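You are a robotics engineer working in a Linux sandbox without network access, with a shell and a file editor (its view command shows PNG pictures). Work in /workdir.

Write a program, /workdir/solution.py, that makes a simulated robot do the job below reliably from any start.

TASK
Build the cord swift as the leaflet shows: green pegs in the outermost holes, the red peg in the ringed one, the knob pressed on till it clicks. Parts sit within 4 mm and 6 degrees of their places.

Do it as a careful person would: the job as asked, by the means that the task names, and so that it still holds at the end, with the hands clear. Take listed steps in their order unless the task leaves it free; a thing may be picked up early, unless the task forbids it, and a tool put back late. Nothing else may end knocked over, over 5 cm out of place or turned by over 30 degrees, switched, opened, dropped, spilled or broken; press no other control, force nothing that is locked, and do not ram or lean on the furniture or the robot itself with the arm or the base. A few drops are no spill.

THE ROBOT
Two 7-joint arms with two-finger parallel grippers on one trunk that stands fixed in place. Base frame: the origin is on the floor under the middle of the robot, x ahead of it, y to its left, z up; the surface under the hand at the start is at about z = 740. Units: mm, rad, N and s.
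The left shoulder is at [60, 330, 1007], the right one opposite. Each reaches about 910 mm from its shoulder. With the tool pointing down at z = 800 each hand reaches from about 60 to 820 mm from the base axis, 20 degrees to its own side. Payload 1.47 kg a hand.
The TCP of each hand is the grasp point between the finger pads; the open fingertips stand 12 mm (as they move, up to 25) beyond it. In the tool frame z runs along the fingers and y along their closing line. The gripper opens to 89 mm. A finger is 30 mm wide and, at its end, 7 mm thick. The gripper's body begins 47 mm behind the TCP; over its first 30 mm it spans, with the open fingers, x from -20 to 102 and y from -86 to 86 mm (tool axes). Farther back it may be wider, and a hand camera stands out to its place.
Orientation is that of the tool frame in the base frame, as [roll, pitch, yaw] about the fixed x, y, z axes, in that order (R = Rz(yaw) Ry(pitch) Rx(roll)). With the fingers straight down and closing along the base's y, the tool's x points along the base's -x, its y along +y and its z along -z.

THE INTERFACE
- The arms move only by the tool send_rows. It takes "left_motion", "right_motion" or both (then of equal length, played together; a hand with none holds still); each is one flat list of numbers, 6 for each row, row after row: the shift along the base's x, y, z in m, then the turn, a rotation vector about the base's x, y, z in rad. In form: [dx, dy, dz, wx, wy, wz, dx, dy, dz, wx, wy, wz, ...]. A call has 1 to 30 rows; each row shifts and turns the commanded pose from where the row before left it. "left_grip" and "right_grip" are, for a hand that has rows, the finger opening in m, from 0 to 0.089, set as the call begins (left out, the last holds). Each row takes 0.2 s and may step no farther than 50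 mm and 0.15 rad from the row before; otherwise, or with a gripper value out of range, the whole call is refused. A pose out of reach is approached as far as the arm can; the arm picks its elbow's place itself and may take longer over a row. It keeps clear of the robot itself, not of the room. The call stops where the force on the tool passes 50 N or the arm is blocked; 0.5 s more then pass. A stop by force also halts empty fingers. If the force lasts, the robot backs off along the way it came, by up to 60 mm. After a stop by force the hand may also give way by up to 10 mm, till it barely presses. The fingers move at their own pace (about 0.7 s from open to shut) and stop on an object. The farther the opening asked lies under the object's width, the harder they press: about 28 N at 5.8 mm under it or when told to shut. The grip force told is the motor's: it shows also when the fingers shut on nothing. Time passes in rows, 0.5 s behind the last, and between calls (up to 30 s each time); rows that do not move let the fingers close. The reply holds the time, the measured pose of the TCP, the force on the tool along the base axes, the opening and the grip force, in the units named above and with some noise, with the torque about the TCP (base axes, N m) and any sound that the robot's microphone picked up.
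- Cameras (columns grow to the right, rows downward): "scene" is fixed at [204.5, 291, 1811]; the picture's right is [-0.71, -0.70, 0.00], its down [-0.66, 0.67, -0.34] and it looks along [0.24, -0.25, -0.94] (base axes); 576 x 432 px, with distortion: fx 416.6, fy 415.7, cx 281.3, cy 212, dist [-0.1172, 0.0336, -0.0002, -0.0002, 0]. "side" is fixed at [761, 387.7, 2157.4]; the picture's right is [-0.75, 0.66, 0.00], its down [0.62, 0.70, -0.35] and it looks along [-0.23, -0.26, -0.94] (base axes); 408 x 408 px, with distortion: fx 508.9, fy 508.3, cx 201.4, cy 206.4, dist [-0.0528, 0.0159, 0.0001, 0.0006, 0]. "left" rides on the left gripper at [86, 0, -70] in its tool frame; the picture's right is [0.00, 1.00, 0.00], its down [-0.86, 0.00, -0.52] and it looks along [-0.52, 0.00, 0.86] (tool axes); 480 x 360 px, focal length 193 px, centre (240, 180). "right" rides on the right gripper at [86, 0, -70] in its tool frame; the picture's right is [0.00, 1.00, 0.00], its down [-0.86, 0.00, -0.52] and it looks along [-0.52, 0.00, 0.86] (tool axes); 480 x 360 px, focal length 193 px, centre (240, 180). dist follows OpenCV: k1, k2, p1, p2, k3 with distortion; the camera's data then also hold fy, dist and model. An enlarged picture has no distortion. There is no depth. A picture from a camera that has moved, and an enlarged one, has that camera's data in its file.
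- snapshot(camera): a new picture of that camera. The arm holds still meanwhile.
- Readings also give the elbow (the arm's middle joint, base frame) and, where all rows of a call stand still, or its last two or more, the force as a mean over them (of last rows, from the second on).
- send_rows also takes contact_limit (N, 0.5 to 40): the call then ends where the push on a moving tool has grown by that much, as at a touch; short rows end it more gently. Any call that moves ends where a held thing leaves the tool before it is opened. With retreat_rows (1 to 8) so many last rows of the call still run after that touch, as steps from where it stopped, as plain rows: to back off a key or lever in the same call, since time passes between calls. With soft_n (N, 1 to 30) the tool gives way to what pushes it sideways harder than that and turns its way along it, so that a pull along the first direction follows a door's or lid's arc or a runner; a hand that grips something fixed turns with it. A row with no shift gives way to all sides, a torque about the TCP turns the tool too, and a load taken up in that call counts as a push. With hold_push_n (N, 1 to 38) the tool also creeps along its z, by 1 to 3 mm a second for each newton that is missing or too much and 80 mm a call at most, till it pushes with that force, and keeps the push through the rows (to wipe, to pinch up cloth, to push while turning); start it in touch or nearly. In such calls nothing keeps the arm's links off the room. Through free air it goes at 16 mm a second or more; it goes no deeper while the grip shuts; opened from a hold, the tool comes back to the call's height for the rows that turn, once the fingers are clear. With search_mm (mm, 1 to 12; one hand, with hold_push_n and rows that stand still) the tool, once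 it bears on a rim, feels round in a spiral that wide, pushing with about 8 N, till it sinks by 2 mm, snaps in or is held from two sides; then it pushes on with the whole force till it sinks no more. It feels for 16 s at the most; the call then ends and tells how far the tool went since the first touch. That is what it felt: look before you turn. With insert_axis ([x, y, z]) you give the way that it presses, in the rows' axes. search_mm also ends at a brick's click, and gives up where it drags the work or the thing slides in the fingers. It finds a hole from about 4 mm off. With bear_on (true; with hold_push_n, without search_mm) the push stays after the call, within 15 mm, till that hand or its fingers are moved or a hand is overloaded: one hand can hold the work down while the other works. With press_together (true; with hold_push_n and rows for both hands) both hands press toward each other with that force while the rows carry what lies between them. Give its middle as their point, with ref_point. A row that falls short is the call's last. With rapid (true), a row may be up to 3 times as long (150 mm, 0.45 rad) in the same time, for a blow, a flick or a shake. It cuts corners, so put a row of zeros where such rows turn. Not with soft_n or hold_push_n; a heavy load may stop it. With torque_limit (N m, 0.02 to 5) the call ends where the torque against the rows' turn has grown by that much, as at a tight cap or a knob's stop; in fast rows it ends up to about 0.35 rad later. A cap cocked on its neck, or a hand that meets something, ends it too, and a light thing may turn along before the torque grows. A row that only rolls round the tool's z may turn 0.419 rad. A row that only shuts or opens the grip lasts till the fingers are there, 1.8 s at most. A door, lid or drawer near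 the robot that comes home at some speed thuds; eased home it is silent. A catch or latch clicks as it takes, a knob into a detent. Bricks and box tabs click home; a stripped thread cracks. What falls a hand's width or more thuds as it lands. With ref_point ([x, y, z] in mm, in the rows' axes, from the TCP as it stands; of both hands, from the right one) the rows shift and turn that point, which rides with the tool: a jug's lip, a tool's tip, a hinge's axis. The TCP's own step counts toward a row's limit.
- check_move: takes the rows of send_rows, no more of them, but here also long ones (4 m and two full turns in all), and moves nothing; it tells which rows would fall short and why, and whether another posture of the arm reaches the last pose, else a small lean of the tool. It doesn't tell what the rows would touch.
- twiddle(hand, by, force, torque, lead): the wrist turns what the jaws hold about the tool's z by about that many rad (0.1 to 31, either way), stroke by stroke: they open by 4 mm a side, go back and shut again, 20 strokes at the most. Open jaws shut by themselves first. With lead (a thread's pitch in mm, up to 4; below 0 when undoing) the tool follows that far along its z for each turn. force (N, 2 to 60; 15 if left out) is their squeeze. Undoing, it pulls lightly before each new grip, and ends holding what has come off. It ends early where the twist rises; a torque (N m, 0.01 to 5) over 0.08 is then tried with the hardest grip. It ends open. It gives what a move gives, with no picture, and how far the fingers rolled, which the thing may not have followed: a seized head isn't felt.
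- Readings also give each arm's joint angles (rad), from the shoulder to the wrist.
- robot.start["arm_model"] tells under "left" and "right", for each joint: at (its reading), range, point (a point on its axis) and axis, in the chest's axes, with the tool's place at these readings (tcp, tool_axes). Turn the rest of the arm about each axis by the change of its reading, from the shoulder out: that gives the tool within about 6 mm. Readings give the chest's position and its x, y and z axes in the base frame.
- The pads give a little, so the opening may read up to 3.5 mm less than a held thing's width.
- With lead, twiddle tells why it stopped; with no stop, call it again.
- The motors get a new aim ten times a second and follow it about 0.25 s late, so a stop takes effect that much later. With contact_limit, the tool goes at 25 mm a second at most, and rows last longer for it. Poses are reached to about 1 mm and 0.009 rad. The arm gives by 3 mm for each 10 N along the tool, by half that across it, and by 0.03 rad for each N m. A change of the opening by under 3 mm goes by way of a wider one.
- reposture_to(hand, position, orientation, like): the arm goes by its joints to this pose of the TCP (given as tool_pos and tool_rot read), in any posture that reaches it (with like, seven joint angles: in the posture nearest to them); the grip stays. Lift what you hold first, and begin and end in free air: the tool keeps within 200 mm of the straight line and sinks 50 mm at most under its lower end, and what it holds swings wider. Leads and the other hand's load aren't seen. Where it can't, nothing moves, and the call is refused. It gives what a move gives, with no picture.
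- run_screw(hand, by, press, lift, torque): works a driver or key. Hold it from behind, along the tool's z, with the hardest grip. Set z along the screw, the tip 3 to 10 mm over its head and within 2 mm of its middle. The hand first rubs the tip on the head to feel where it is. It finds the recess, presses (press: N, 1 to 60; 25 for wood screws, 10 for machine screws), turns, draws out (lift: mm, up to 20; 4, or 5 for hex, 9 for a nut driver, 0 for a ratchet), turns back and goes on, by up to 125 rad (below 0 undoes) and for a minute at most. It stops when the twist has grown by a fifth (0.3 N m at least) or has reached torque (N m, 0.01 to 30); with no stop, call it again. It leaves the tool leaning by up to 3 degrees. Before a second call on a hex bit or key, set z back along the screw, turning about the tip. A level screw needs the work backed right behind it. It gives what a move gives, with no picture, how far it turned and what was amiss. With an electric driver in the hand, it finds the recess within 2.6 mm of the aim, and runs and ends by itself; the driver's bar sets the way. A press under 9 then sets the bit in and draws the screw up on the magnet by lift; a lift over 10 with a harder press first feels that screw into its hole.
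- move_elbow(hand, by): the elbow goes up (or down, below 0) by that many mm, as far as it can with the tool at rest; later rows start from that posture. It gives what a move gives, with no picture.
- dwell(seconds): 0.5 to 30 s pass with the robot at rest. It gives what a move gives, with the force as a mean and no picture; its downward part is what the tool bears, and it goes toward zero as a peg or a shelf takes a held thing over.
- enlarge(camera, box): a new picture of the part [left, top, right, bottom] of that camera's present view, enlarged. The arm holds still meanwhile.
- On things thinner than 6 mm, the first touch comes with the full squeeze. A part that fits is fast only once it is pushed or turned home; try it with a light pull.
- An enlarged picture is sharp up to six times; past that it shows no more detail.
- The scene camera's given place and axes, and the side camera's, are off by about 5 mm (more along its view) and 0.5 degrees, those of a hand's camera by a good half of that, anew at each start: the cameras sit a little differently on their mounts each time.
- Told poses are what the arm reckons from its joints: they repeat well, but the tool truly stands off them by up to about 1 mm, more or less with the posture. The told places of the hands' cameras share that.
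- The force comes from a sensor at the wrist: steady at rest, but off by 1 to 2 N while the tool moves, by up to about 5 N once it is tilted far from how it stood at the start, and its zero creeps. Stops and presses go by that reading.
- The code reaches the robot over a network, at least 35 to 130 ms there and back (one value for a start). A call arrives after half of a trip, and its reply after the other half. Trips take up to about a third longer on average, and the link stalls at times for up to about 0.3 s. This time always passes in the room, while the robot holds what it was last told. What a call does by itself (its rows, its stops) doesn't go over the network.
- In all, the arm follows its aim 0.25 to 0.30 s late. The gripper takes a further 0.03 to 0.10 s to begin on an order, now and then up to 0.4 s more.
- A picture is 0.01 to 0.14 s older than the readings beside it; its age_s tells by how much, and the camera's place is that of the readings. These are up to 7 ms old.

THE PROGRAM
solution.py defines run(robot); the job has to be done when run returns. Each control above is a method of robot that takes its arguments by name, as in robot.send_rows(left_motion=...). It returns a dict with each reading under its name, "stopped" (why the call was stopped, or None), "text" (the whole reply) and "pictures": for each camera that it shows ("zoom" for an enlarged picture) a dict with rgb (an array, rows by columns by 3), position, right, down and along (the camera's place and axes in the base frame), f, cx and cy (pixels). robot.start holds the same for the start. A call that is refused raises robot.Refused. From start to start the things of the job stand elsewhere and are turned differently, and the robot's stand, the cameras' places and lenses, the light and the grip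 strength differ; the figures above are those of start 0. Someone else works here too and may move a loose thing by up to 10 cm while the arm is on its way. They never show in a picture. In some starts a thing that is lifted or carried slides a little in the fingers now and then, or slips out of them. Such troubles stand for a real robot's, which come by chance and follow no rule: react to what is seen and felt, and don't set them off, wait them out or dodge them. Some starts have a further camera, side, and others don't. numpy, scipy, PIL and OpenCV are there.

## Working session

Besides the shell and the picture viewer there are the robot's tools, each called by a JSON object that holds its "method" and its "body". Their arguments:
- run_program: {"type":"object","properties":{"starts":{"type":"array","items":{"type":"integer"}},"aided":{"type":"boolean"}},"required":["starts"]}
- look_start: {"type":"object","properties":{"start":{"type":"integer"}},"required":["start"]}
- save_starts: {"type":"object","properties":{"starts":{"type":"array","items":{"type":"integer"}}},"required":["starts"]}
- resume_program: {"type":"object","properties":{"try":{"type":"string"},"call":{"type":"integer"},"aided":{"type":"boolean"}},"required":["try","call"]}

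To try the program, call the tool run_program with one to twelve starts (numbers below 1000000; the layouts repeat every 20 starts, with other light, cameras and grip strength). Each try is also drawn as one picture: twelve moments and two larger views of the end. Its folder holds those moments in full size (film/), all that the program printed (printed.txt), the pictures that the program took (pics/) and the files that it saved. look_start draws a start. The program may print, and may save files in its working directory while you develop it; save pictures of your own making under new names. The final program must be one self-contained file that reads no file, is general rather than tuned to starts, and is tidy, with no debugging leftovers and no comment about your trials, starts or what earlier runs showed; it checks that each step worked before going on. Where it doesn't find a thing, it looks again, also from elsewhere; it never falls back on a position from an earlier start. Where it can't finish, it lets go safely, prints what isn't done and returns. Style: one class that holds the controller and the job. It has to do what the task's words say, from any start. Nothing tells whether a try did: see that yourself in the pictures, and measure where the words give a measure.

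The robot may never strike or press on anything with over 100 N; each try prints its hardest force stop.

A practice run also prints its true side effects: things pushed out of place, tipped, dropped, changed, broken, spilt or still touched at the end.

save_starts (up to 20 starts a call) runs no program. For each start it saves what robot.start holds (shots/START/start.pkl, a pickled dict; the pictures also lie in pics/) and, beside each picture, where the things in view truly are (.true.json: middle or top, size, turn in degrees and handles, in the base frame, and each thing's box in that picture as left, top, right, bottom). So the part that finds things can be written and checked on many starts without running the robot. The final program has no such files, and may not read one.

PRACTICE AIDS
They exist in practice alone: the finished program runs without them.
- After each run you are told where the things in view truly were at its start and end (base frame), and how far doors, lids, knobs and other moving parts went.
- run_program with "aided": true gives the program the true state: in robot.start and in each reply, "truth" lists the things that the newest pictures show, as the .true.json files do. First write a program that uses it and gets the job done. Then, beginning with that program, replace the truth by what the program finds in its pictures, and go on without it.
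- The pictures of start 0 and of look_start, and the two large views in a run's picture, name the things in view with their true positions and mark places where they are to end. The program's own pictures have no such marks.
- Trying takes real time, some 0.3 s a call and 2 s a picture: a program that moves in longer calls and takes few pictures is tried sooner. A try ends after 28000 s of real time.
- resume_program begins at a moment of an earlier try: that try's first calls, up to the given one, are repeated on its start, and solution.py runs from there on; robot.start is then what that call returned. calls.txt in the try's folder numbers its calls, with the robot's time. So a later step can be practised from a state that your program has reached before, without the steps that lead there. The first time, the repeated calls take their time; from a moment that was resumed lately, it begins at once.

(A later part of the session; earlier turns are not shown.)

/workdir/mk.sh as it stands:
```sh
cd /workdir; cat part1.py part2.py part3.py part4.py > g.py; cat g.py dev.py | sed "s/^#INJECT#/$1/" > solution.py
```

```bash
cd /workdir && sed -n 1,360p part4.py
```

```text
# ---------------------------------------------------------------- the controller and the job

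class SwiftBuilder:
    """Finds the parts with the hand cameras, plans where to build, and puts the swift together step by step.
    A step that goes wrong raises RuntimeError; the table is then surveyed again and the step tried anew."""

    def __init__(self, robot):
        self.robot = robot
        self.state = robot.start
        self.mount = {}  # how each hand's camera sits off its told pose
        self.table = None
        self.site = None  # where the pale foot is to lie
        self.pose = {}
        self.built = []
        self.handled = set()  # parts that may lie anyhow after a mishap
        self.held = None
        self.clicked = False  # whether the knob has snapped on
        self.aim = None  # the hand at work and the pose that it is bound for
        self.failures = []
        self.tries = Counter()

    # ------------------------------------------------------------ moving

    def tool(self, hand):
        pose = frame(self.state[f"{hand}_tool_pos"])
        pose[:3, :3] = Rotation.from_euler("xyz", self.state[f"{hand}_tool_rot"]).as_matrix()
        return pose

    def width(self, hand):
        return self.state[f"{hand}_width"]

    def send(self, hand, path, grip=None, **options):
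        """Plays tool poses from where the tool stands; tells whether it got to the last one."""
        if grip is not None:
            options[f"{hand}_grip"] = grip / 1000
        poses = [self.tool(hand), *path]
        rows = [np.r_[(b - a)[:3, 3] / 1000, rotation_between(a, b)] for a, b in zip(poses, path)]
        for first in range(0, len(rows), 30):
            chunk = rows[first:first + 30]
            self.state = self.robot.send_rows(**{f"{hand}_motion": np.ravel(chunk).tolist()}, **options)
            self.listen()
            if self.held and self.width(self.held.hand) < self.held.width - 5:
                name, self.held = self.held.name, None
                raise RuntimeError(f"the {name} has slipped out of the fingers")
            if self.state["stopped"] or norm((self.tool(hand) - poses[first + len(chunk)])[:3, 3]) > 8:
                return False
        return True

    def listen(self):
        """Notes whether the knob has snapped on or popped off."""
        heard = "".join(row for row in self.state["text"].splitlines() if row.startswith("heard"))
        if "pop" in heard:
            self.clicked = False
            self.built = [name for name in self.built if name != "knob"]
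        elif "snap" in heard:
            self.clicked = True

    def move(self, hand, goal, step=35.0, grip=None):
        """Moves straight through free air."""
        for _ in range(3):
            twist = SIDE[hand] * self.state[f"{hand}_joint angles"][6]
            if self.send(hand, line(hand, self.tool(hand), goal, step, twist), grip):
                return
            if "force" in (self.state["stopped"] or "") or norm(self.state[f"{hand}_ft_force"]) > 15:
                break
        raise RuntimeError(f"the {hand} arm did not get where it was sent")

    def reposture(self, hand, pose, joints):
        """Goes by the joints to a pose, in the posture nearest to the given one."""
        orientation = Rotation.from_matrix(pose[:3, :3]).as_euler("xyz").tolist()
        self.state = self.robot.reposture_to(hand=hand, position=pose[:3, 3].tolist(), orientation=orientation,
                                             like=[float(angle) for angle in joints])
        if norm((self.tool(hand) - pose)[:3, 3]) > 15:
            raise RuntimeError(f"the {hand} arm did not get into its posture")

    def mind_elbow(self, hand):
        """Takes the twist out of the upper arm, which would swing the elbow out toward the wall."""
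        joints, pose = self.state[f"{hand}_joint angles"], self.tool(hand)
        if abs(joints[2]) > 0.3:
            turn = -SIDE[hand] * bearing(hand, pose @ frame((0, 0, -247)))
            self.reposture(hand, pose, [turn, joints[1], 0, *joints[3:]])

    def feel(self, hand, goal, limit, step=4.0):
        """Moves slowly till the tool meets a force; returns how far it stands over the goal."""
        self.send(hand, line(hand, self.tool(hand), goal, step), contact_limit=limit)
        return (self.tool(hand) - goal)[2, 3]

    def wiggle(self, hand, radius, **options):
        """Rubs round in a small circle, so that a part that bears on an edge finds its way in."""
        circle = lathe((radius, 0), corners=8)
        self.send(hand, [frame(shift) @ self.tool(hand) for shift in (*circle, circle[0], (0, 0, 0))], **options)

    def upthrust(self, hand):
        self.send(hand, [self.tool(hand)] * 3)
        return self.state[f"{hand}_ft_force"][2]

    def grip(self, hand, width):
        self.send(hand, [self.tool(hand)] * 4, width)

    def travel(self, hand, goal, grip=None):
        """Goes to a pose by the lowest way on which the hand and its load keep well clear of everything."""
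        self.aim = hand, goal
        other, = set(SIDE) - {hand}
        if norm(self.tool(other)[:3, 3] - PARK[other]) > 30:
            self.park(other)
        start = self.tool(hand)
        points = hand_skin(round(max(self.width(hand), grip or 0)))
        if self.held:
            points = np.vstack([points, apply(self.held.pose, SHAPES[self.held.name].skin)])
        obstacles = self.obstacles(self.pose)
        routes = []
        for height in np.arange(min(start[2, 3], goal[2, 3]), 1100, 25):
            a, b = (raised(pose, max(height - pose[2, 3], 0)) for pose in (start, goal))
            hub = [frame((480, 120 * SIDE[hand], max(a[2, 3], b[2, 3])) - pose[:3, 3]) @ pose for pose in (a, b)]
            for stops in ([a, b], [a, *hub, b]):
                path = np.array([a] + [pose for ends in zip(stops, stops[1:]) for pose in line(hand, *ends, 25)])
                if np.isfinite(strain(hand, path, 1)).all():
                    routes.append((crowding(apply(path, points), obstacles).sum() + height / 100 + len(stops), stops))
        cost, stops = min(routes, key=lambda route: route[0], default=(np.inf, []))
        if not np.isfinite(cost):
            raise RuntimeError(f"there is no clear way for the {hand} hand")
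        if not np.allclose(start, stops[0]):
            self.move(hand, stops[0], 20)
        for last, stop in zip(stops, [*stops[1:], goal]):
            if not np.allclose(last, stop):
                self.mind_elbow(hand)
                self.move(hand, stop, grip=grip)

    def park(self, hand):
        """Takes a hand up in front of its shoulder, out of the other's way."""
        pose = self.tool(hand)
        if pose[2, 3] < 950:
            self.send(hand, line(hand, pose, raised(pose, 960 - pose[2, 3]), 20))
        if norm(pose[:3, 3] - PARK[hand]) > 5:
            self.reposture(hand, tool_pose(PARK[hand]), PARKED_JOINTS)

    def unfold(self, hand):
        """Brings an arm from its start to a posture with the camera outward and the elbow over the shoulder."""
        pose, side = self.tool(hand), SIDE[hand]
        if abs(pose[1, 3]) > 350:
            turn = bearing(hand, pose)
            back = frame((-40 * np.cos(turn), -40 * np.sin(turn), 0)) @ pose
            ahead = upright(yaw=-turn) @ pose
            ahead[:3, 3] = 370, 315 * side, 1110
            for stop in (back, raised(back, 1110 - back[2, 3]), ahead):
                self.move(hand, stop)
        else:
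            self.move(hand, raised(pose, 1080 - pose[2, 3]))
        if hand == "left":
            self.mind_elbow(hand)
        self.move(hand, tool_pose((400, 280 * side, 1100)))
        self.move(hand, tool_pose((550, 280 * side, 1100)))
        self.reposture(hand, tool_pose((585, 290 * side, 1100)), [0.08, 0.18, 0, 1.44, 0, 1.52, 0.07])

    # ------------------------------------------------------------ seeing

    def look(self, hand, part=None):
        """A view from a hand's camera, or from an enlarged part of it."""
        if part is None:
            picture = self.robot.snapshot(camera=hand)["pictures"][hand]
        else:
            picture = self.robot.enlarge(camera=hand, box=part)["pictures"]["zoom"]
        pose = frame(picture["position"])
        pose[:3, :3] = Rotation.from_matrix(np.c_[picture["right"], picture["down"], picture["along"]]).as_matrix()
        return SimpleNamespace(rgb=np.float32(picture["rgb"]), pose=pose @ self.mount.get(hand, np.eye(4)),
                               focal=picture["f"], centre=np.array([picture["cx"], picture["cy"]]) - 0.5,
                               colours=None, covers=[(self.tool(hand), gripper_solids(self.width(hand)))])

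    def look_closely(self, hand, points):
        """A plain view, and an enlarged one of what lies round some points."""
        plain = self.look(hand)
        pixels, depth = project(plain, points)
        reach = 18 * plain.focal / depth[:, None]
        low, high = (pixels - reach).min(0), (pixels + reach).max(0)
        half = np.clip(((high - low) / (8, 6)).max(), 14, 40) * np.array([4, 3])
        middle = np.clip((low + high) / 2, half, plain.rgb.shape[1::-1] - half)
        return [plain, self.look(hand, [round(edge) for edge in (*middle - half, *middle + half)])]

    def calibrate(self, hand):
        """Finds how a camera really sits on its mount, from where it sees the open fingers."""
        for x, y, tilt in ((560, 270, 0.5), (600, 150, 0.5), (560, 100, 0.75)):
            self.move(hand, tool_pose((x, y * SIDE[hand], 1080), 0, tilt), grip=OPEN)
            self.grip(hand, OPEN)
            views = [self.look(hand, part) for part in ([80, 190, 200, 280], [280, 190, 400, 280])]
            tool = seen = self.tool(hand)
            for view in views:
                view.covers = [(tool, [box((-20, 20), (36 * s, 64 * s), (-60, -20)) for s in (1, -1)])]
            basis = tool @ frame(CAMERA, (0, -0.8, 0)) @ frame((0, 0, 100))
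            for sigma in ((4, 4, 6, FIXED, FIXED, FIXED), (1, 1, 1, 0.005, 0.005, 0.005)):
                seen, share = fit_outline(open_fingers(), seen, basis, sigma, views, [])
            if share > 0.7:
                self.mount[hand] = inv(views[0].pose) @ tool @ inv(seen) @ views[0].pose
                return
        raise RuntimeError(f"the {hand} camera could not be calibrated")

    def tour(self, points=None):
        """Views of the table from both hands, enlarged round some points if there are any. After each failure they
        are taken from a little elsewhere."""
        aside = 45 * (len(self.failures) % 3)
        views = []
        for hand, side in SIDE.items():
            for x, y, tilt in ((420 + aside, 300, 0.1), (590, 285 - aside, 0.55), (620, 40 + aside, 0.65), (520, 50, 0.2)):
                self.move(hand, tool_pose((x, y * side, 1090), 0, tilt), grip=OPEN)
                views.append(self.look(hand) if points is None else self.look_closely(hand, points)[1])
            self.park(hand)
        return views

    def covers(self, without=()):
        return [(pose, SHAPES[name].solids) for name, pose in self.pose.items()
                if name not in without and name != "leaflet"]

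    def fit(self, name, pose, views, spread, loose=FIXED):
        """Fits a part's outline from a pose that may be off by spread in plan and by loose in height."""
        form = SHAPES[name]
        base = stance(form, pose)
        x, y, z = np.ptp(apply(inv(base) @ pose, form.corners), axis=0) / 2
        rock = FIXED if name == "knob" else loose
        sigma = spread, spread, loose, rock / max(y, z), rock / max(x, z), spread / max(x, y)
        return fit_outline(form, pose, base, sigma, views, self.covers([name]))

    def presence(self, name, pose, views):
        """The share of a part's outline that a typical one of the views shows at about this pose."""
        shares = [self.fit(name, pose, [view], 1, 1)[1] for view in views]
        return np.median([share for share in shares if share > 0] or [0])

    def track(self, support, views, spread=4.0, turn=0.03):
        """Fits the feet or the arms anew as one cross; the rest moves along. Returns the outline's share found."""
        cross = [name for name in self.built if name.split()[-1] == support.split()[-1]]
        was = self.pose[support]
        local = {name: inv(was) @ self.pose[name] for name in cross}
        form = shape([apply(local[name], solid) for name in cross for solid in SHAPES[name].solids],
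                     lines=[ring(apply(local[name], edge.corners), 1) for name in cross
                            for edge in SHAPES[name].lines if edge.facing > 0 and edge.window is None])
        riders = [name for name in self.built if list(STEPS).index(name) >= list(STEPS).index(cross[0])]
        pose, share = fit_outline(form, was, was, (spread, spread, FIXED, FIXED, FIXED, turn), views,
                                  self.covers(cross))
        for name in self.built if share > 0.35 else ():
            self.pose[name] = (pose @ inv(was) if name in riders else frame((pose - was)[:3, 3])) @ self.pose[name]
        return share

    # ------------------------------------------------------------ surveying

    def survey(self):
        """Looks over the whole table, checks what is built, and finds everything else."""
        views = self.tour()
        if len(self.built) < 2:
            self.built, self.site = [], None
        for name, spread, turn in (("pale foot", 8, 0.06), ("pale arm", 3, 0.25)):
            if name in self.built:
                self.track(name, views, spread, turn)
        self.built = [name for name in self.built if name not in PEGS or self.still_on(name, views)]
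        self.find_all(views)
        for name in self.to_do():
            if name in self.handled or name not in self.pose:
                self.search(name, views)

    def still_on(self, name, views):
        """Whether a peg is still where it was put; in doubt it takes a closer look."""
        pose = self.pose[name]
        return (self.presence(name, pose, views) > 0.6
                or self.presence(name, pose, self.tour(apply(pose, SHAPES[name].corners))) > 0.55)

    def find_all(self, views):
        """Finds the table, the leaflet, the block and the parts that lie flat."""
        top = cv2.morphologyEx(np.uint8(from_above(views, "table", TABLE) > 0.5), cv2.MORPH_OPEN, np.ones((5, 5)))
        if self.table is None:
            _, labels, stats, _ = cv2.connectedComponentsWithStats(top)
            middle, size, angle = cv2.minAreaRect(np.float32(CELLS[labels == 1 + np.argmax(stats[1:, 4])]))
            quarters = round(angle / 90)
            self.table = SimpleNamespace(pose=upright(*middle, TABLE, np.radians(angle - 90 * quarters)),
                                         size=np.roll(size, quarters))
        unclaimed = footprint(self.table.pose, self.table.size, 0)
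        was = self.pose
        self.pose = {name: pose for name, pose in was.items() if name in (*self.built, "leaflet")}
        strip = from_above(views, "white", TABLE + 4) * np.roll(top, 15, axis=0) * unclaimed
        (front, score), = patches(strip, (420, 15 * CELL), False, 1)
        if score > 0.3:
            self.pose["leaflet"] = front @ upright(yaw=-np.pi / 2 * np.sign(heading(front))) @ upright(74)
        for name in ("pale foot", "dark foot", "pale arm", "dark arm", "block", "spacer", "collar", "knob"):
            for known, pose in self.pose.items():
                unclaimed &= ~footprint(pose, SHAPES[known].size, 3)
            if name not in self.built:
                self.find(name, views, unclaimed, was.get(name))
        if "dark arm" in self.pose and "dark arm" not in self.built:
            self.turn_toward("dark arm", views, "red", 80, 20)
        if "block" in self.pose:
            if "block" not in was:
                self.turn_toward("block", views, "green", -120, 90)
            elif self.pose["block"][:3, 0] @ was["block"][:3, 0] < 0:
                self.pose["block"] = self.pose["block"] @ upright(yaw=np.pi)
            for name, x in IN_BLOCK.items():
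                self.pose.setdefault(name, self.pose["block"] @ upright(x, 0, 8))

    def find(self, name, views, unclaimed, last_seen):
        """Finds a thing that lies flat by its colour and size, then by its outline."""
        form = SHAPES[name]
        evidence = from_above(views, form.colour, TABLE + form.size[2] / 2) * unclaimed
        best = 0.16 if name in self.handled else 0.1
        for pose, score in patches(evidence, form.size, form.is_round, 2):
            if score > 0.3:
                pose, share = self.fit(name, pose, views, 3)
                unmoved = name not in self.handled and last_seen is not None and norm((pose - last_seen)[:2, 3]) < 12
                score *= share**2 * (2 if unmoved else 1)
                if score > best:
                    best, self.pose[name] = score, pose

    def turn_toward(self, name, views, colour, x, height):
        """Turns a thing's frame end for end if the colour shows at -x rather than at x."""
        ends = [self.pose[name] @ upright(yaw=yaw) for yaw in (0, np.pi)]
        patch = box(np.arange(x - 12, x + 13, 3), np.arange(-12, 13, 3), (height,))
        self.pose[name] = max(ends, key=lambda pose: sum(
            sample(view, colours(view)[colour], apply(pose, patch)[None]).sum() for view in views))

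    def search(self, name, views):
        """Finds a part that may lie anyhow: it follows up the likeliest leads in enlarged views."""
        form = SHAPES[name]
        guesses = [self.pose.pop(name)] if name in self.pose else []
        if STEPS[name].support in self.built and name != "knob":
            guesses.append(self.goals(self.site)[name])
        things = [(SHAPES[known], pose) for known, pose in self.pose.items()]
        if "dark arm" in self.pose:
            things.append((RING, self.pose["dark arm"] @ upright(80, 0, 20)))
        hints = [(pose, self.fit(name, pose, views, 3, 3)[1] - 0.35) for pose in guesses]
        followed = []
        for _ in range(4):
            leads = [hunt(form, views, self.table, things + followed, spots(self.table, 15, [0])[:, :3, 3]), *hints]
            lead, score = max(leads, key=lambda lead: lead[1])
            if score < 0.08:
                return
            hints = [hint for hint in hints if hint[0] is not lead]
            followed.append((form, lead))
            middle, reach = (lead @ form.middle)[:3, 3], form.size.max() / 2 + 15
            close = self.tour(middle + box((-reach, reach), (-reach, reach), (0,)))
            found, _ = hunt(form, views + close, self.table, things + followed[:-1], np.array([[*middle[:2], TABLE]]))
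            near = [pose for pose in guesses if norm((pose - lead)[:2, 3]) < reach]
            pose = self.fit_anyhow(name, lookalikes(name, found) + near, close)
            if self.presence(name, pose, close) > 0.65:
                self.pose[name] = pose
                if name == "dark arm":
                    self.turn_toward(name, close, "red", 80, 20)
                return

    def fit_anyhow(self, name, poses, views):
        """The best fit from any of the poses: the part lies flat on the table, or else another thing props it."""
        form, props = SHAPES[name], self.obstacles(self.pose)[1:]
        fits = []
        for pose in poses:
            fits.append(self.fit(name, rested(form, pose), views, 4))
            pose, share = self.fit(name, self.fit(name, pose, views, 3, 3)[0], views, 3, 3)
            fits.append(self.fit(name, rested(form, pose), views, 2))
            if clearances(apply(pose, form.skin), props).min() < 5:
                fits.append((levelled(form, pose) if on_side(form, pose) else pose, share - 0.05))
        return max(fits, key=lambda fit: fit[1] + 0.08 * fit[0][2, 2] ** 3)[0]

    # ------------------------------------------------------------ planning

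    def obstacles(self, poses, without=None):
        """The table's top, the walls behind it and to its left, the counter to its right, and the things."""
```

```bash
cd /workdir && sed -n 361,700p part4.py; cat dev.py; cat lg.sh
```

```text
        x, y = self.table.size / 2
        room = [box((-2000, 2000), (-2000, 2000), (-1, 0)), box((x + 20, 2000), (-2000, 2000), (0, 2000)),
                box((-2000, 2000), (y + 3, 2000), (0, 2000)), box((-2000, 2000), (-2000, -y - 10), (0, 345))]
        return np.array([obstacle(box_faces(solid), self.table.pose) for solid in room]
                        + [obstacle(SHAPES[name].faces, pose) for name, pose in poses.items() if name != without])

    def goals(self, site):
        """Where every part is to be, going by the parts that are on already."""
        goals = {"site": site}
        for name, step in STEPS.items():
            goals[name] = self.pose[name] if name in self.built else goals[step.support] @ step.place
        del goals["site"]
        return goals

    def choose_grasp(self, name, scene, goal):
        """The best hand, opening and tool poses on the part for taking it from the scene and leaving it at the goal."""
        form, obstacles = SHAPES[name], self.obstacles(scene, without=name)
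        poses, costs = grasps(name, on_side(form, scene[name]))
        best = None
        for slack, penalty in ((13, 0), (6, 4)):
            opening = round(form.size[1]) + slack
            taking = grasp_costs(scene[name] @ poses, opening, obstacles, self.failures)
            leaving = np.full(taking.shape, np.inf)
            kinds = np.isfinite(taking).any((0, 2))
            leaving[:, kinds] = grasp_costs(goal @ poses[kinds], opening, obstacles, self.failures)
            total = taking.min(2) + leaving.min(2) + costs + penalty
            i, kind = np.unravel_index(np.argmin(total), total.shape)
            if total[i, kind] < (best.cost if best else np.inf):
                best = SimpleNamespace(hand=list(SIDE)[i], opening=opening, cost=total[i, kind],
                                       take=poses[kind, taking[i, kind].argmin()],
                                       leave=poses[kind, leaving[i, kind].argmin()])
            if best and best.cost < 14:
                break
        return best

    def elbow_room(self, name, poses, goals):
        """How far a loose part at these poses lies from all that is built before its turn."""
        planes = [obstacle(SHAPES[part].faces, goal) for part, goal in before(name, goals).items()]
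        return clearances(plan(name, poses), planes).min(-1) if planes else np.full(poses.shape[:-2], np.inf)

    def on_table(self, points):
        """How far inside the table's edges each set of points stays."""
        return (self.table.size / 2 - np.abs(apply(inv(self.table.pose), points)[..., :2])).min((-1, -2))

    def loose(self):
        return [name for name in STEPS if name not in self.built and name not in IN_BLOCK and name in self.pose]

    def choose_site(self):
        """The place to build at which the fewest parts are in the way and every step is in easy reach."""
        foot = self.pose["pale foot"]
        sites = np.vstack([[upright(*foot[:2, 3], TABLE, heading(foot))],
                           spots(self.table, 20, np.arange(0, np.pi, np.pi / 12))])
        local = self.goals(upright())
        holes = apply(sites, np.array([local[name][:3, 3] for name in GREEN_PEGS]))
        spans = {hand: norm((sites[:, :3, 3] - SHOULDER[hand])[:, :2], axis=-1) for hand in SIDE}
        peg_hand = min(SIDE, key=lambda hand: norm(self.pose["block"][:3, 3] - SHOULDER[hand]))
        farthest = norm((holes - SHOULDER[peg_hand])[..., :2], axis=-1).max(1)
        keep = (np.maximum(*spans.values()) < 760) & (farthest < 800)
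        costs = (sum(np.maximum(span - 600, 0) ** 2 for span in spans.values()) + np.maximum(farthest - 680, 0) ** 2)
        costs = costs / 5000 + 1.5 * (np.arange(len(sites)) > 0)
        sites, costs = sites[keep], costs[keep]
        feet, arms = (np.hstack([plan(name, sites @ local[name]) for name in STEPS if kind in name])
                      for kind in ("foot", "arm"))
        fixed = self.obstacles({name: self.pose[name] for name in ("leaflet", "block") if name in self.pose})[1:]
        gaps = [self.on_table(feet), clearances(arms, fixed).min(1)]
        costs += sum(np.where(gap < 20, np.inf, np.maximum(60 - gap, 0) ** 2 / 800) for gap in gaps)
        goals = self.goals(upright(z=TABLE))
        room = {name: self.elbow_room(name, upright(z=TABLE) @ inv(sites) @ self.pose[name], goals)
                for name in self.loose()}
        for name, gap in room.items():
            costs += np.where(gap < ROOM, 4 if SHAPES[name].is_round else 6, np.maximum(50 - gap, 0) ** 2 / 500)
        best = (np.inf, None)
        for i in np.argsort(costs)[:25]:
            if costs[i] < best[0]:
                cost = costs[i] + self.rehearse(sites[i], [name for name, gap in room.items() if gap[i] < ROOM])
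                best = min(best, (cost, sites[i]), key=lambda entry: entry[0])
        if best[1] is None:
            raise RuntimeError("there is no room to build")
        self.site = best[1]

    def rehearse(self, site, in_the_way):
        """What the grasps of all steps would cost at a site."""
        scene = {name: pose for name, pose in self.pose.items() if name not in in_the_way}
        total = 0.0
        for name, goal in self.goals(site).items():
            if name in scene and not np.allclose(scene[name], goal):
                grasp = self.choose_grasp(name, scene, goal)
                total += 0.3 * grasp.cost if grasp else 100 if name in IN_BLOCK else 8
            scene[name] = goal
        return total

    def free_spot(self, name):
        """A place near by where a part is out of the way, and from which it can be put on the swift."""
        form, goals = SHAPES[name], self.goals(self.site)
        if name in IN_BLOCK:
            places = spots(self.table, 30, np.arange(0, 2 * np.pi, np.pi / 6)) @ laid(form)
        else:
            places = spots(self.table, 20, [0] if form.is_round else np.arange(0, np.pi, np.pi / 12))
        points = plan(name, places)
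        others = clearances(points, self.obstacles(self.pose, without=name)[1:]).min(1)
        gap = np.minimum.reduce([others, self.elbow_room(name, places, goals) - 10, self.on_table(points) + 10])
        far = np.min([norm((places[:, :3, 3] - shoulder)[:, :2], axis=-1) for shoulder in SHOULDER.values()], axis=0)
        costs = (np.where(gap < 22, np.inf, np.maximum(60 - gap, 0) ** 2 / 300) + np.maximum(far - 620, 0) ** 2 / 3000
                 + norm((places - self.pose[name])[:, :3, 3], axis=-1) / 200)
        options = []
        for i in np.argsort(costs)[:min(np.isfinite(costs).sum(), 150)]:
            if (there := self.choose_grasp(name, self.pose, places[i])) and (onward := self.choose_grasp(
                    name, {**self.pose, **before(name, goals), name: places[i]}, goals[name])):
                options.append((costs[i] + 0.3 * (there.cost + onward.cost), i))
                if len(options) == 12:
                    break
        if not options:
            raise RuntimeError(f"there is no free place for the {name}")
        return places[min(options)[1]]

    # ------------------------------------------------------------ handling

    def grab(self, name, grasp):
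        """Looks at a part from close by and shuts the fingers on it. Gives up if it lies the other way round."""
        hand, form, pose = grasp.hand, SHAPES[name], self.pose[name]
        self.handled.add(name)
        goal = pose @ grasp.take
        standing = name in IN_BLOCK and not on_side(form, pose)
        self.travel(hand, raised(goal, max(HOVER, (900 - goal[2, 3]) * standing)), grasp.opening)
        views = self.look_closely(hand, apply(pose, box((0,), (0,), (form.size[2] / 2 * standing, form.size[2]))))
        poses = lookalikes(name, pose) if name in IN_BLOCK and not standing else [pose]
        part, share = max((self.fit(name, pose, views, 3, 0.7 if askew(form, pose) else FIXED) for pose in poses),
                          key=lambda fit: fit[1])
        if share < 0.5:
            raise RuntimeError(f"the {name} is not where it was")
        if part[:3, 2] @ pose[:3, 2] < 0:
            self.pose[name] = levelled(form, part)
            return False
        self.pose[name] = part
        self.aim = hand, goal
        goal[:3, :3] = (upright(yaw=wrap(tool_yaw(part @ grasp.take) - tool_yaw(goal))) @ goal)[:3, :3]
        goal[:3, 3] = (part @ grasp.take)[:3, 3]
        self.move(hand, drawn_back(goal, 45))
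        for height in (8, 0):
            if self.feel(hand, drawn_back(goal, height), 4) > 3:
                raise RuntimeError(f"the fingers met something over the {name}")
        self.grip(hand, 0)
        if not form.size[1] - 5 < self.width(hand) < form.size[1] + 3:
            self.grip(hand, grasp.opening)
            raise RuntimeError(f"the fingers did not get hold of the {name}")
        off = (inv(self.tool(hand)) @ goal)[:3, 3] * (1, 0, 1)
        self.held = SimpleNamespace(hand=hand, name=name, pose=frame(off) @ inv(grasp.take), width=self.width(hand),
                                    opening=grasp.opening, origin=self.pose.pop(name), depth=20 * standing)
        return True

    def look_at_load(self, target):
        """Finds how the held part sits in the fingers; returns the views, in which it now counts as a cover."""
        held, tool = self.held, self.tool(self.held.hand)
        form, pose = SHAPES[held.name], tool @ held.pose
        views = self.look_closely(held.hand, np.vstack([target, apply(pose, box((0,), (0,), (0, 20)))]))
        basis = upright(*(tool @ frame((0, 0, 15)))[:3, 3], tool_yaw(tool))
        best = 0.4
        for slide, turn in [(0, 0.03), (2, 0.12), *((slide, 0.04) for slide in range(7, int(min(form.size[2], 40)), 7))]:
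            seen, share = fit_outline(form, raised(pose, -slide), basis, (2, 0.3, 2.5, 0.004, turn, 0.004), views, [])
            score = share - 0.003 * abs((seen - pose)[2, 3]) - 0.2 * norm(rotation_between(pose, seen))
            if score > best:
                best, held.pose = score, inv(tool) @ seen
        for view in views:
            view.covers.append((tool @ held.pose, form.solids))
        return views

    def press(self, goal):
        """Pushes the held part down onto its seat, which the tool reaches at the goal; tells whether it got there."""
        hand, clicks = self.held.hand, self.held.name == "knob"
        short = self.feel(hand, raised(goal, -3), 3.5) - 3
        for radius in (1.2, 2.2):
            if short > (5 if clicks else 2):
                self.wiggle(hand, radius, hold_push_n=4, insert_axis=[0, 0, -1])
                short = self.feel(hand, raised(goal, -3), 3.5) - 3
        if not clicks:
            return short < 4.5
        if short < 7 and not self.clicked:
            short = self.feel(hand, raised(goal, -4), 15) - 4
        return self.clicked or short < 0.5

    def slip_in(self, goal):
        """Lets the held peg into its hole with next to no push, which would tip the arms; tells whether it is in."""
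        hand = self.held.hand
        free = self.upthrust(hand)
        self.feel(hand, raised(goal, 4), 2.5, 2.5)
        for radius in (1.2, 2.2):
            if self.upthrust(hand) > free + 0.6:
                self.wiggle(hand, radius)
        return self.feel(hand, raised(goal, 1), 2.5, 1.5) < 2.5 and self.upthrust(hand) < free + 1.5

    def leave(self, place, support=None, lead=0):
        """Lifts the held part, carries it and sets it down. place is its pose on the support, or in the base frame;
        lead is how far it slides in there."""
        hand, name = self.held.hand, self.held.name

        def goal(height):
            return raised((self.pose[support] if support else np.eye(4)) @ place @ inv(self.held.pose), height)

        self.move(hand, raised(self.tool(hand), HOVER), 10)
        for _ in range(3):
            self.travel(hand, goal(lead + (40 if name in IN_BLOCK else 30)))
            views = self.look_at_load((goal(lead) @ self.held.pose)[:3, 3])
            if support:
                if self.track(support, views) < 0.45 and self.track(support, views, 10, 0.1) < 0.45:
                    raise RuntimeError(f"the {support} is not where it was")
                self.pose[support] = self.fit(support, self.pose[support], views, 0.8)[0]
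            if all(self.feel(hand, goal(lead + height), 3.5) < 4 for height in (12, 6, 1.5)) and (
                    self.seat(goal(0)) if lead else self.feel(hand, goal(-3), 3.5) < 9):
                self.let_go(goal(0) @ self.held.pose)
                return
            self.move(hand, raised(self.tool(hand), 15 + max((goal(lead) - self.tool(hand))[2, 3], 0)), 10)
        raise RuntimeError(f"the {name} does not go into its place")

    def seat(self, goal):
        on_arms = self.held.name in PEGS and (goal @ self.held.pose)[2, 3] > TABLE + 30
        return self.slip_in(goal) if on_arms else self.press(goal)

    def let_go(self, pose):
        """Opens the fingers, lifts the hand, and makes sure that the part has stayed at the pose."""
        held, self.held = self.held, None
        hand, name, form = held.hand, held.name, SHAPES[held.name]
        self.pose[name] = pose
        self.grip(hand, held.opening)
        self.move(hand, raised(self.tool(hand), HOVER), 12)
        if name == "knob" and self.clicked:
            return
        views = self.look_closely(hand, apply(pose, box((0,), (0,), (0, form.size[2]))))
        lying = on_side(form, pose)
        seen, share = self.fit(name, pose, views, 4 if lying else 1.5, 2 if name in PEGS and not lying else FIXED)
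        if share < 0.45 or abs((seen - pose)[2, 3]) > 4:
            raise RuntimeError(f"the {name} has not stayed where it was put")
        self.pose[name] = seen if lying else upright(*seen[:2, 3], pose[2, 3], heading(seen))

    def shift(self, name, spot):
        """Moves a part to a spot on the table."""
        grasp = self.choose_grasp(name, self.pose, spot)
        if grasp is None:
            raise RuntimeError(f"the {name} cannot be gripped")
        if self.grab(name, grasp):
            self.leave(spot @ grasp.leave @ inv(grasp.take))
            if name not in IN_BLOCK:
                self.handled.remove(name)

    def stand_clear(self):
        """Puts what is held back, or else sets it down where it is, and takes both hands away."""
        try:
            if self.held:
                self.leave(self.held.origin, lead=self.held.depth)
        except (RuntimeError, self.robot.Refused) as trouble:
            print(f"Trouble: {trouble}")
        if self.held:
            held, self.held = self.held, None
            self.feel(held.hand, raised(self.tool(held.hand), TABLE - self.tool(held.hand)[2, 3]), 3)
            self.grip(held.hand, held.opening)
        for hand in sorted(self.mount, key=lambda hand: self.tool(hand)[2, 3]):
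            self.park(hand)

    # ------------------------------------------------------------ the job

    def to_do(self):
        """The steps that are left, up to one that has to be given up; of the pegs, each is given up by itself."""
        steps = []
        for name in STEPS:
            if name not in self.built and self.tries[name] < PATIENCE:
                steps.append(name)
            elif name not in self.built and name not in PEGS:
                break
        return steps

    def advance(self, name):
        """Puts a part on, or first moves one that is in the way or lies where it can't be taken from."""
        self.tries[name] += 1
        for needed in (name, *["block"] * (self.site is None)):
            if needed not in self.pose:
                self.tries[name] += 2
                raise RuntimeError(f"the {needed} was not found")
        if self.site is None:
            self.choose_site()
        form, step, goals = SHAPES[name], STEPS[name], self.goals(self.site)
        standing = {part: goals[part] for part in [*self.built, name]}
        for part in sorted(self.loose(), key=lambda part: -self.pose[part][2, 3]):
            if part != name and (askew(SHAPES[part], self.pose[part])
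                                 or self.elbow_room(part, self.pose[part], standing) < ROOM - 6):
                self.shift(part, self.free_spot(part))
                return
        off = inv(goals[name]) @ self.pose[name]
        over_place = (norm(off[:2, 3]) < 5 and off[2, 3] < step.lead + 2 and lean(off) < 0.15
                      and (form.is_round or abs(off[1, 0]) < 0.1))
        if step.support == "site":
            if not over_place:
                self.shift(name, self.site)
                return
        elif not (grasp := self.choose_grasp(name, self.pose, goals[name])):
            self.shift(name, self.free_spot(name))
            return
        elif not self.grab(name, grasp):
            return
        elif over_place and self.seat(raised(self.tool(grasp.hand), -off[2, 3])):
            self.let_go(goals[name] @ upright(yaw=heading(off)))
        else:
            self.leave(step.place @ grasp.leave @ inv(grasp.take), step.support, step.lead)
        self.built.append(name)

    def work(self):
        """Surveys the table and does the steps that are left; tells whether it found none."""
        for hand in SIDE:
            if hand not in self.mount:
                self.unfold(hand)
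                self.calibrate(hand)
                self.park(hand)
        self.survey()
        finished = not self.to_do()
        while self.to_do():
            self.advance(self.to_do()[0])
        return finished

    def run(self):
        for rounds_left in reversed(range(ROUNDS)):
            try:
                self.stand_clear()
                if rounds_left < 2 or self.work():
                    break
            except Exception as trouble:
                print(f"Trouble: {trouble}")
                self.failures += [self.aim] if self.aim else []
        missing = [name for name in STEPS if name not in self.built]
        print(f"Not put on: {', '.join(missing)}." if missing else "The swift is built.")


def run(robot):
    SwiftBuilder(robot).run()


# ======================= DEV =======================
import pickle, time, traceback
INJECT={}   # name -> probability
#INJECT#
np.set_printoptions(precision=2, suppress=True, linewidth=220)
QUIET=False; LOG=open('log.txt','w'); FITS=[]; VIEWS=[]; SNAPS=[]
def log(*a): print(*a,file=LOG,flush=True)
NAMES={'pale swift foot':'pale foot','dark swift foot':'dark foot','pale swift arm':'pale arm','dark swift arm':'dark arm','white spacer':'spacer','brass collar':'collar','steel axle':'axle','yellow ball knob':'knob','short red peg':'red peg','peg block':'block','long green peg':'green'}
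_fit=fit_outline
def fit_outline(form,pose,basis,sigma,views,covers,*a,**k):
    t=time.process_time(); r=_fit(form,pose,basis,sigma,views,covers,*a,**k); Q,q=r[:2]
    if QUIET: return r
    name=next((n for n,f in SHAPES.items() if f is form),'other')
    D=inv(basis)@Q@inv(pose)@basis
    log(f'    fit#{len(FITS)} {name} q={q:.2f} d={D[:3,3].round(1)} r={np.degrees(Rotation.from_matrix(D[:3,:3]).as_rotvec()).round(1)} mid={(Q@form.middle)[:3,3].round(1)} yaw={np.degrees(heading(Q)):.1f} lean={np.degrees(lean(Q)):.0f}')
    FITS.append(dict(name=name,form=form if name=='other' else None,pose=pose,basis=basis,sigma=sigma,views=[(v.id,list(v.covers)) for v in views],covers=covers,out=Q,share=q))
    return r
_hunt=hunt
def hunt(form,*a,**k):
    r=p,s=_hunt(form,*a,**k); log('    hunt',(p@form.middle)[:3,3].round().tolist(),round(np.degrees(lean(p))),round(float(s),2)); return r
class Spy:
    def __init__(s,robot): s.r=robot; s.n=0; s.start=robot.start; s.Refused=robot.Refused; s.truth=None; s.ey=0
    def __getattr__(s,name):
        def call(**k):
            r=getattr(s.r,name)(**k); s.n+=1
            if 'truth' in r: s.truth=r['truth']
            if 'left_elbow' in r: s.ey=max(s.ey,r['left_elbow'][1]*(s.n>20))
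            extra=[l for l in r['text'].split('\n') if l and not l.startswith(('clock','left','right','chest','truth','stopped in','stops so','picture','camera'))] if name not in('snapshot','enlarge') else []
            if extra: log('    TEXT',s.n,extra)
            if 'leant' in r['text']: print('LEANT',s.n)
            return r
        return call
class Dev(SwiftBuilder):
    rng=None; doom=None; dropped=Counter()
    def st(s,h): return f"#{s.robot.n} t={s.state['clock']} {h[0]} p={s.tool(h)[:3,3]} F={np.array(s.state[h+'_ft_force'])} w={s.width(h)}"
    def truths(s,n,near=None):
        for t in s.robot.truth or []:
            if NAMES.get(t['name'],'?') in n and (n[0]!='g' or (t['tilt']>8 if near is None else norm(np.array(t['centre'][:2])-near)<30)): log('    truth',t['name'],t['centre'],t['yaw'],t['tilt'],t['foot_top_z'])
    def look(s,h,part=None):
        v=super().look(h,part); v.id=len(VIEWS)
        VIEWS.append(dict(jpg=cv2.imencode('.png',v.rgb.astype('u1'))[1],pose=v.pose,focal=v.focal,centre=v.centre,covers=list(v.covers),call=s.robot.n,truth=s.robot.truth,hand=h))
        n=getattr(s,'now',None)
        if n and part is None: s.truths(n,s.tool(h)[:2,3])
        return v
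    def send(s,h,path,grip=None,**k):
        if s.held and s.doom is not None and 'contact_limit' not in k and len(path)>1:
            if s.doom<len(path):
                cut=int(s.doom)+1; s.doom=None; s.dropped[s.held.name]+=1; held,s.held=s.held,None; super().send(h,path[:cut])
                log('INJECT drop',held.name,s.st(h)); super().send(h,[s.tool(h)]*2,held.opening); super().send(h,[raised(s.tool(h),2)]*2); s.held=None
                raise RuntimeError(f'the {held.name} has slipped (injected)')
            s.doom-=len(path)
        try: ok=super().send(h,path,grip,**k)
        except RuntimeError: log('  ',s.st(h),s.state['stopped']); raise
        e=s.tool(h)-path[-1]; el=np.array(s.state[h+'_elbow'])-SHOULDER[h]; b=bearing(h,s.tool(h))
        side=-el[0]*np.sin(b)+el[1]*np.cos(b)
        if 'hold_push_n' in k or not ok or grip==0 or abs(side)>150 or (k and len(path)>2 and s.held) or (s.held and len(path) in(3,10) and np.allclose(path[-1],path[0],atol=3)): log('  ',s.st(h),k or '',f'e={e[:3,3]}','' if ok else 'STOP '+str(s.state['stopped']).replace('stopped in ','').replace('the force on the tool changed by as much as','')[:(70 if 'contact_limit' not in k else 6)],f'ELBOW {side:.0f} {s.state[h+"_elbow"]}' if abs(side)>150 else '')
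        return ok
    def mind_elbow(s,h):
        n=s.robot.n; e=s.state[h+'_elbow']; t=s.state['clock']; T=s.tool(h); super().mind_elbow(h)
        if s.robot.n>n and (norm((s.tool(h)-T)[:3,3])>2 or s.state['stopped'] or s.state['clock']-t>2.5): log('    elbow',h[0],T[:3,3].round(),e,'->',s.state[h+'_elbow'],round(s.state['clock']-t,1),(s.tool(h)-T)[:3,3],s.state['stopped'])
    def grab(s,n,g):
        s.now=n; T=s.pose[n]@g.take
        log('TAKE',n,s.st(g.hand),f'cost {g.cost:.1f} tilt {np.arcsin(T[2,0]):.2f} yaw {tool_yaw(T):.2f} open {g.opening} at {g.take[:3,3].round()}')
        r=super().grab(n,g)
        s.rng=s.rng or np.random.default_rng(int(abs(s.mount['left'][0,3])*1e6))
        p=INJECT.get(n.rstrip(' 1234'),0)
        s.doom=s.rng.uniform(1,22) if r and not s.dropped[n] and s.rng.random()<p else None
        return r
    def leave(s,*a,**k):
        log('LEAVE',s.held.name,f'#{s.robot.n}',a[1:]); return super().leave(*a,**k)
    def survey(s,*a,**k):
        s.now=None; log('SURVEY',f'#{s.robot.n}'); r=super().survey(*a,**k); log('  missing',[n for n in SHAPES if n not in s.pose])
        SNAPS.append(dict(tag='survey',table=s.table,pose=dict(s.pose),built=list(s.built),site=s.site,view=len(VIEWS),call=s.robot.n)); return r
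    def search(s,n,views):
        log('SEARCH',n,f'#{s.robot.n} snap {len(SNAPS)}'); SNAPS.append(dict(tag=n,table=s.table,pose=dict(s.pose),built=list(s.built),site=s.site,view=len(VIEWS),views=[v.id for v in views],call=s.robot.n))
        super().search(n,views); s.truths(n)
        if n in s.pose: Q=s.pose[n]; log('  FOUND',n,(Q@SHAPES[n].middle)[:3,3],Q[:3,2],round(np.degrees(lean(Q))))
        else: log('  NOTFOUND',n)
    def advance(s,n):
        try: return super().advance(n)
        except RuntimeError as e: log('TROUBLE',repr(e),f'#{s.robot.n}'); raise
    def work(s):
        try: return super().work()
        except RuntimeError: raise
        except Exception: log('BUG',traceback.format_exc()); raise
    def presence(s,n,p,v):
        global QUIET; QUIET=True; r=super().presence(n,p,v); QUIET=False; log('    presence',n,round(r,2),round(v[0].focal)); return r
    def fit_anyhow(s,*a):
        global QUIET; QUIET=True; r=super().fit_anyhow(*a); QUIET=False; return r
    def press(s,goal):
        r=super().press(goal)
        if s.held.name=='knob': log('    knob pressed',r,s.clicked,(s.tool(s.held.hand)-goal)[:3,3])
        return r
def run(robot):
    B=Dev(Spy(robot)); t=time.time()
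    try: B.run()
    except Exception: log(traceback.format_exc()); print(traceback.format_exc()[-300:])
    finally:
        log('END',len(B.built),round(time.time()-t),round(time.process_time()),B.state['clock'],'wallgap',B.table and round(B.table.pose[1,3]+B.table.size[1]/2-B.robot.ey),'MB',__import__('resource').getrusage(0).ru_maxrss//1000)
        for t in B.robot.truth or []: log('  final',t['name'],t['centre'],t['yaw'],t['tilt'],t['foot_top_z'])
        pickle.dump((VIEWS,FITS,SNAPS),open('fits.pkl','wb'))
# lg.sh RUN START from-pattern [lines]
awk -v p="$3" 'index($0,p){f=1} f' runs/$1_start$2/log.txt | head -${4:-30} | sed "s/{.contact_limit.: \([0-9.]*\)}/L\1/; s/{.hold_push_n.*}/PUSH/; s/(right hand)://; s/(left hand)://; s/  */ /g; s/\[ /[/g; s/ t=[0-9.]*//; s/ w=/ w/; s/ r=\[[^]]*\] STOP/ STOP/" | cut -c1-${5:-140}
```

```bash
cd /workdir && sh mk.sh && grep -n "^INJECT" solution.py
```

```text
1447:INJECT={}   # name -> probability
```

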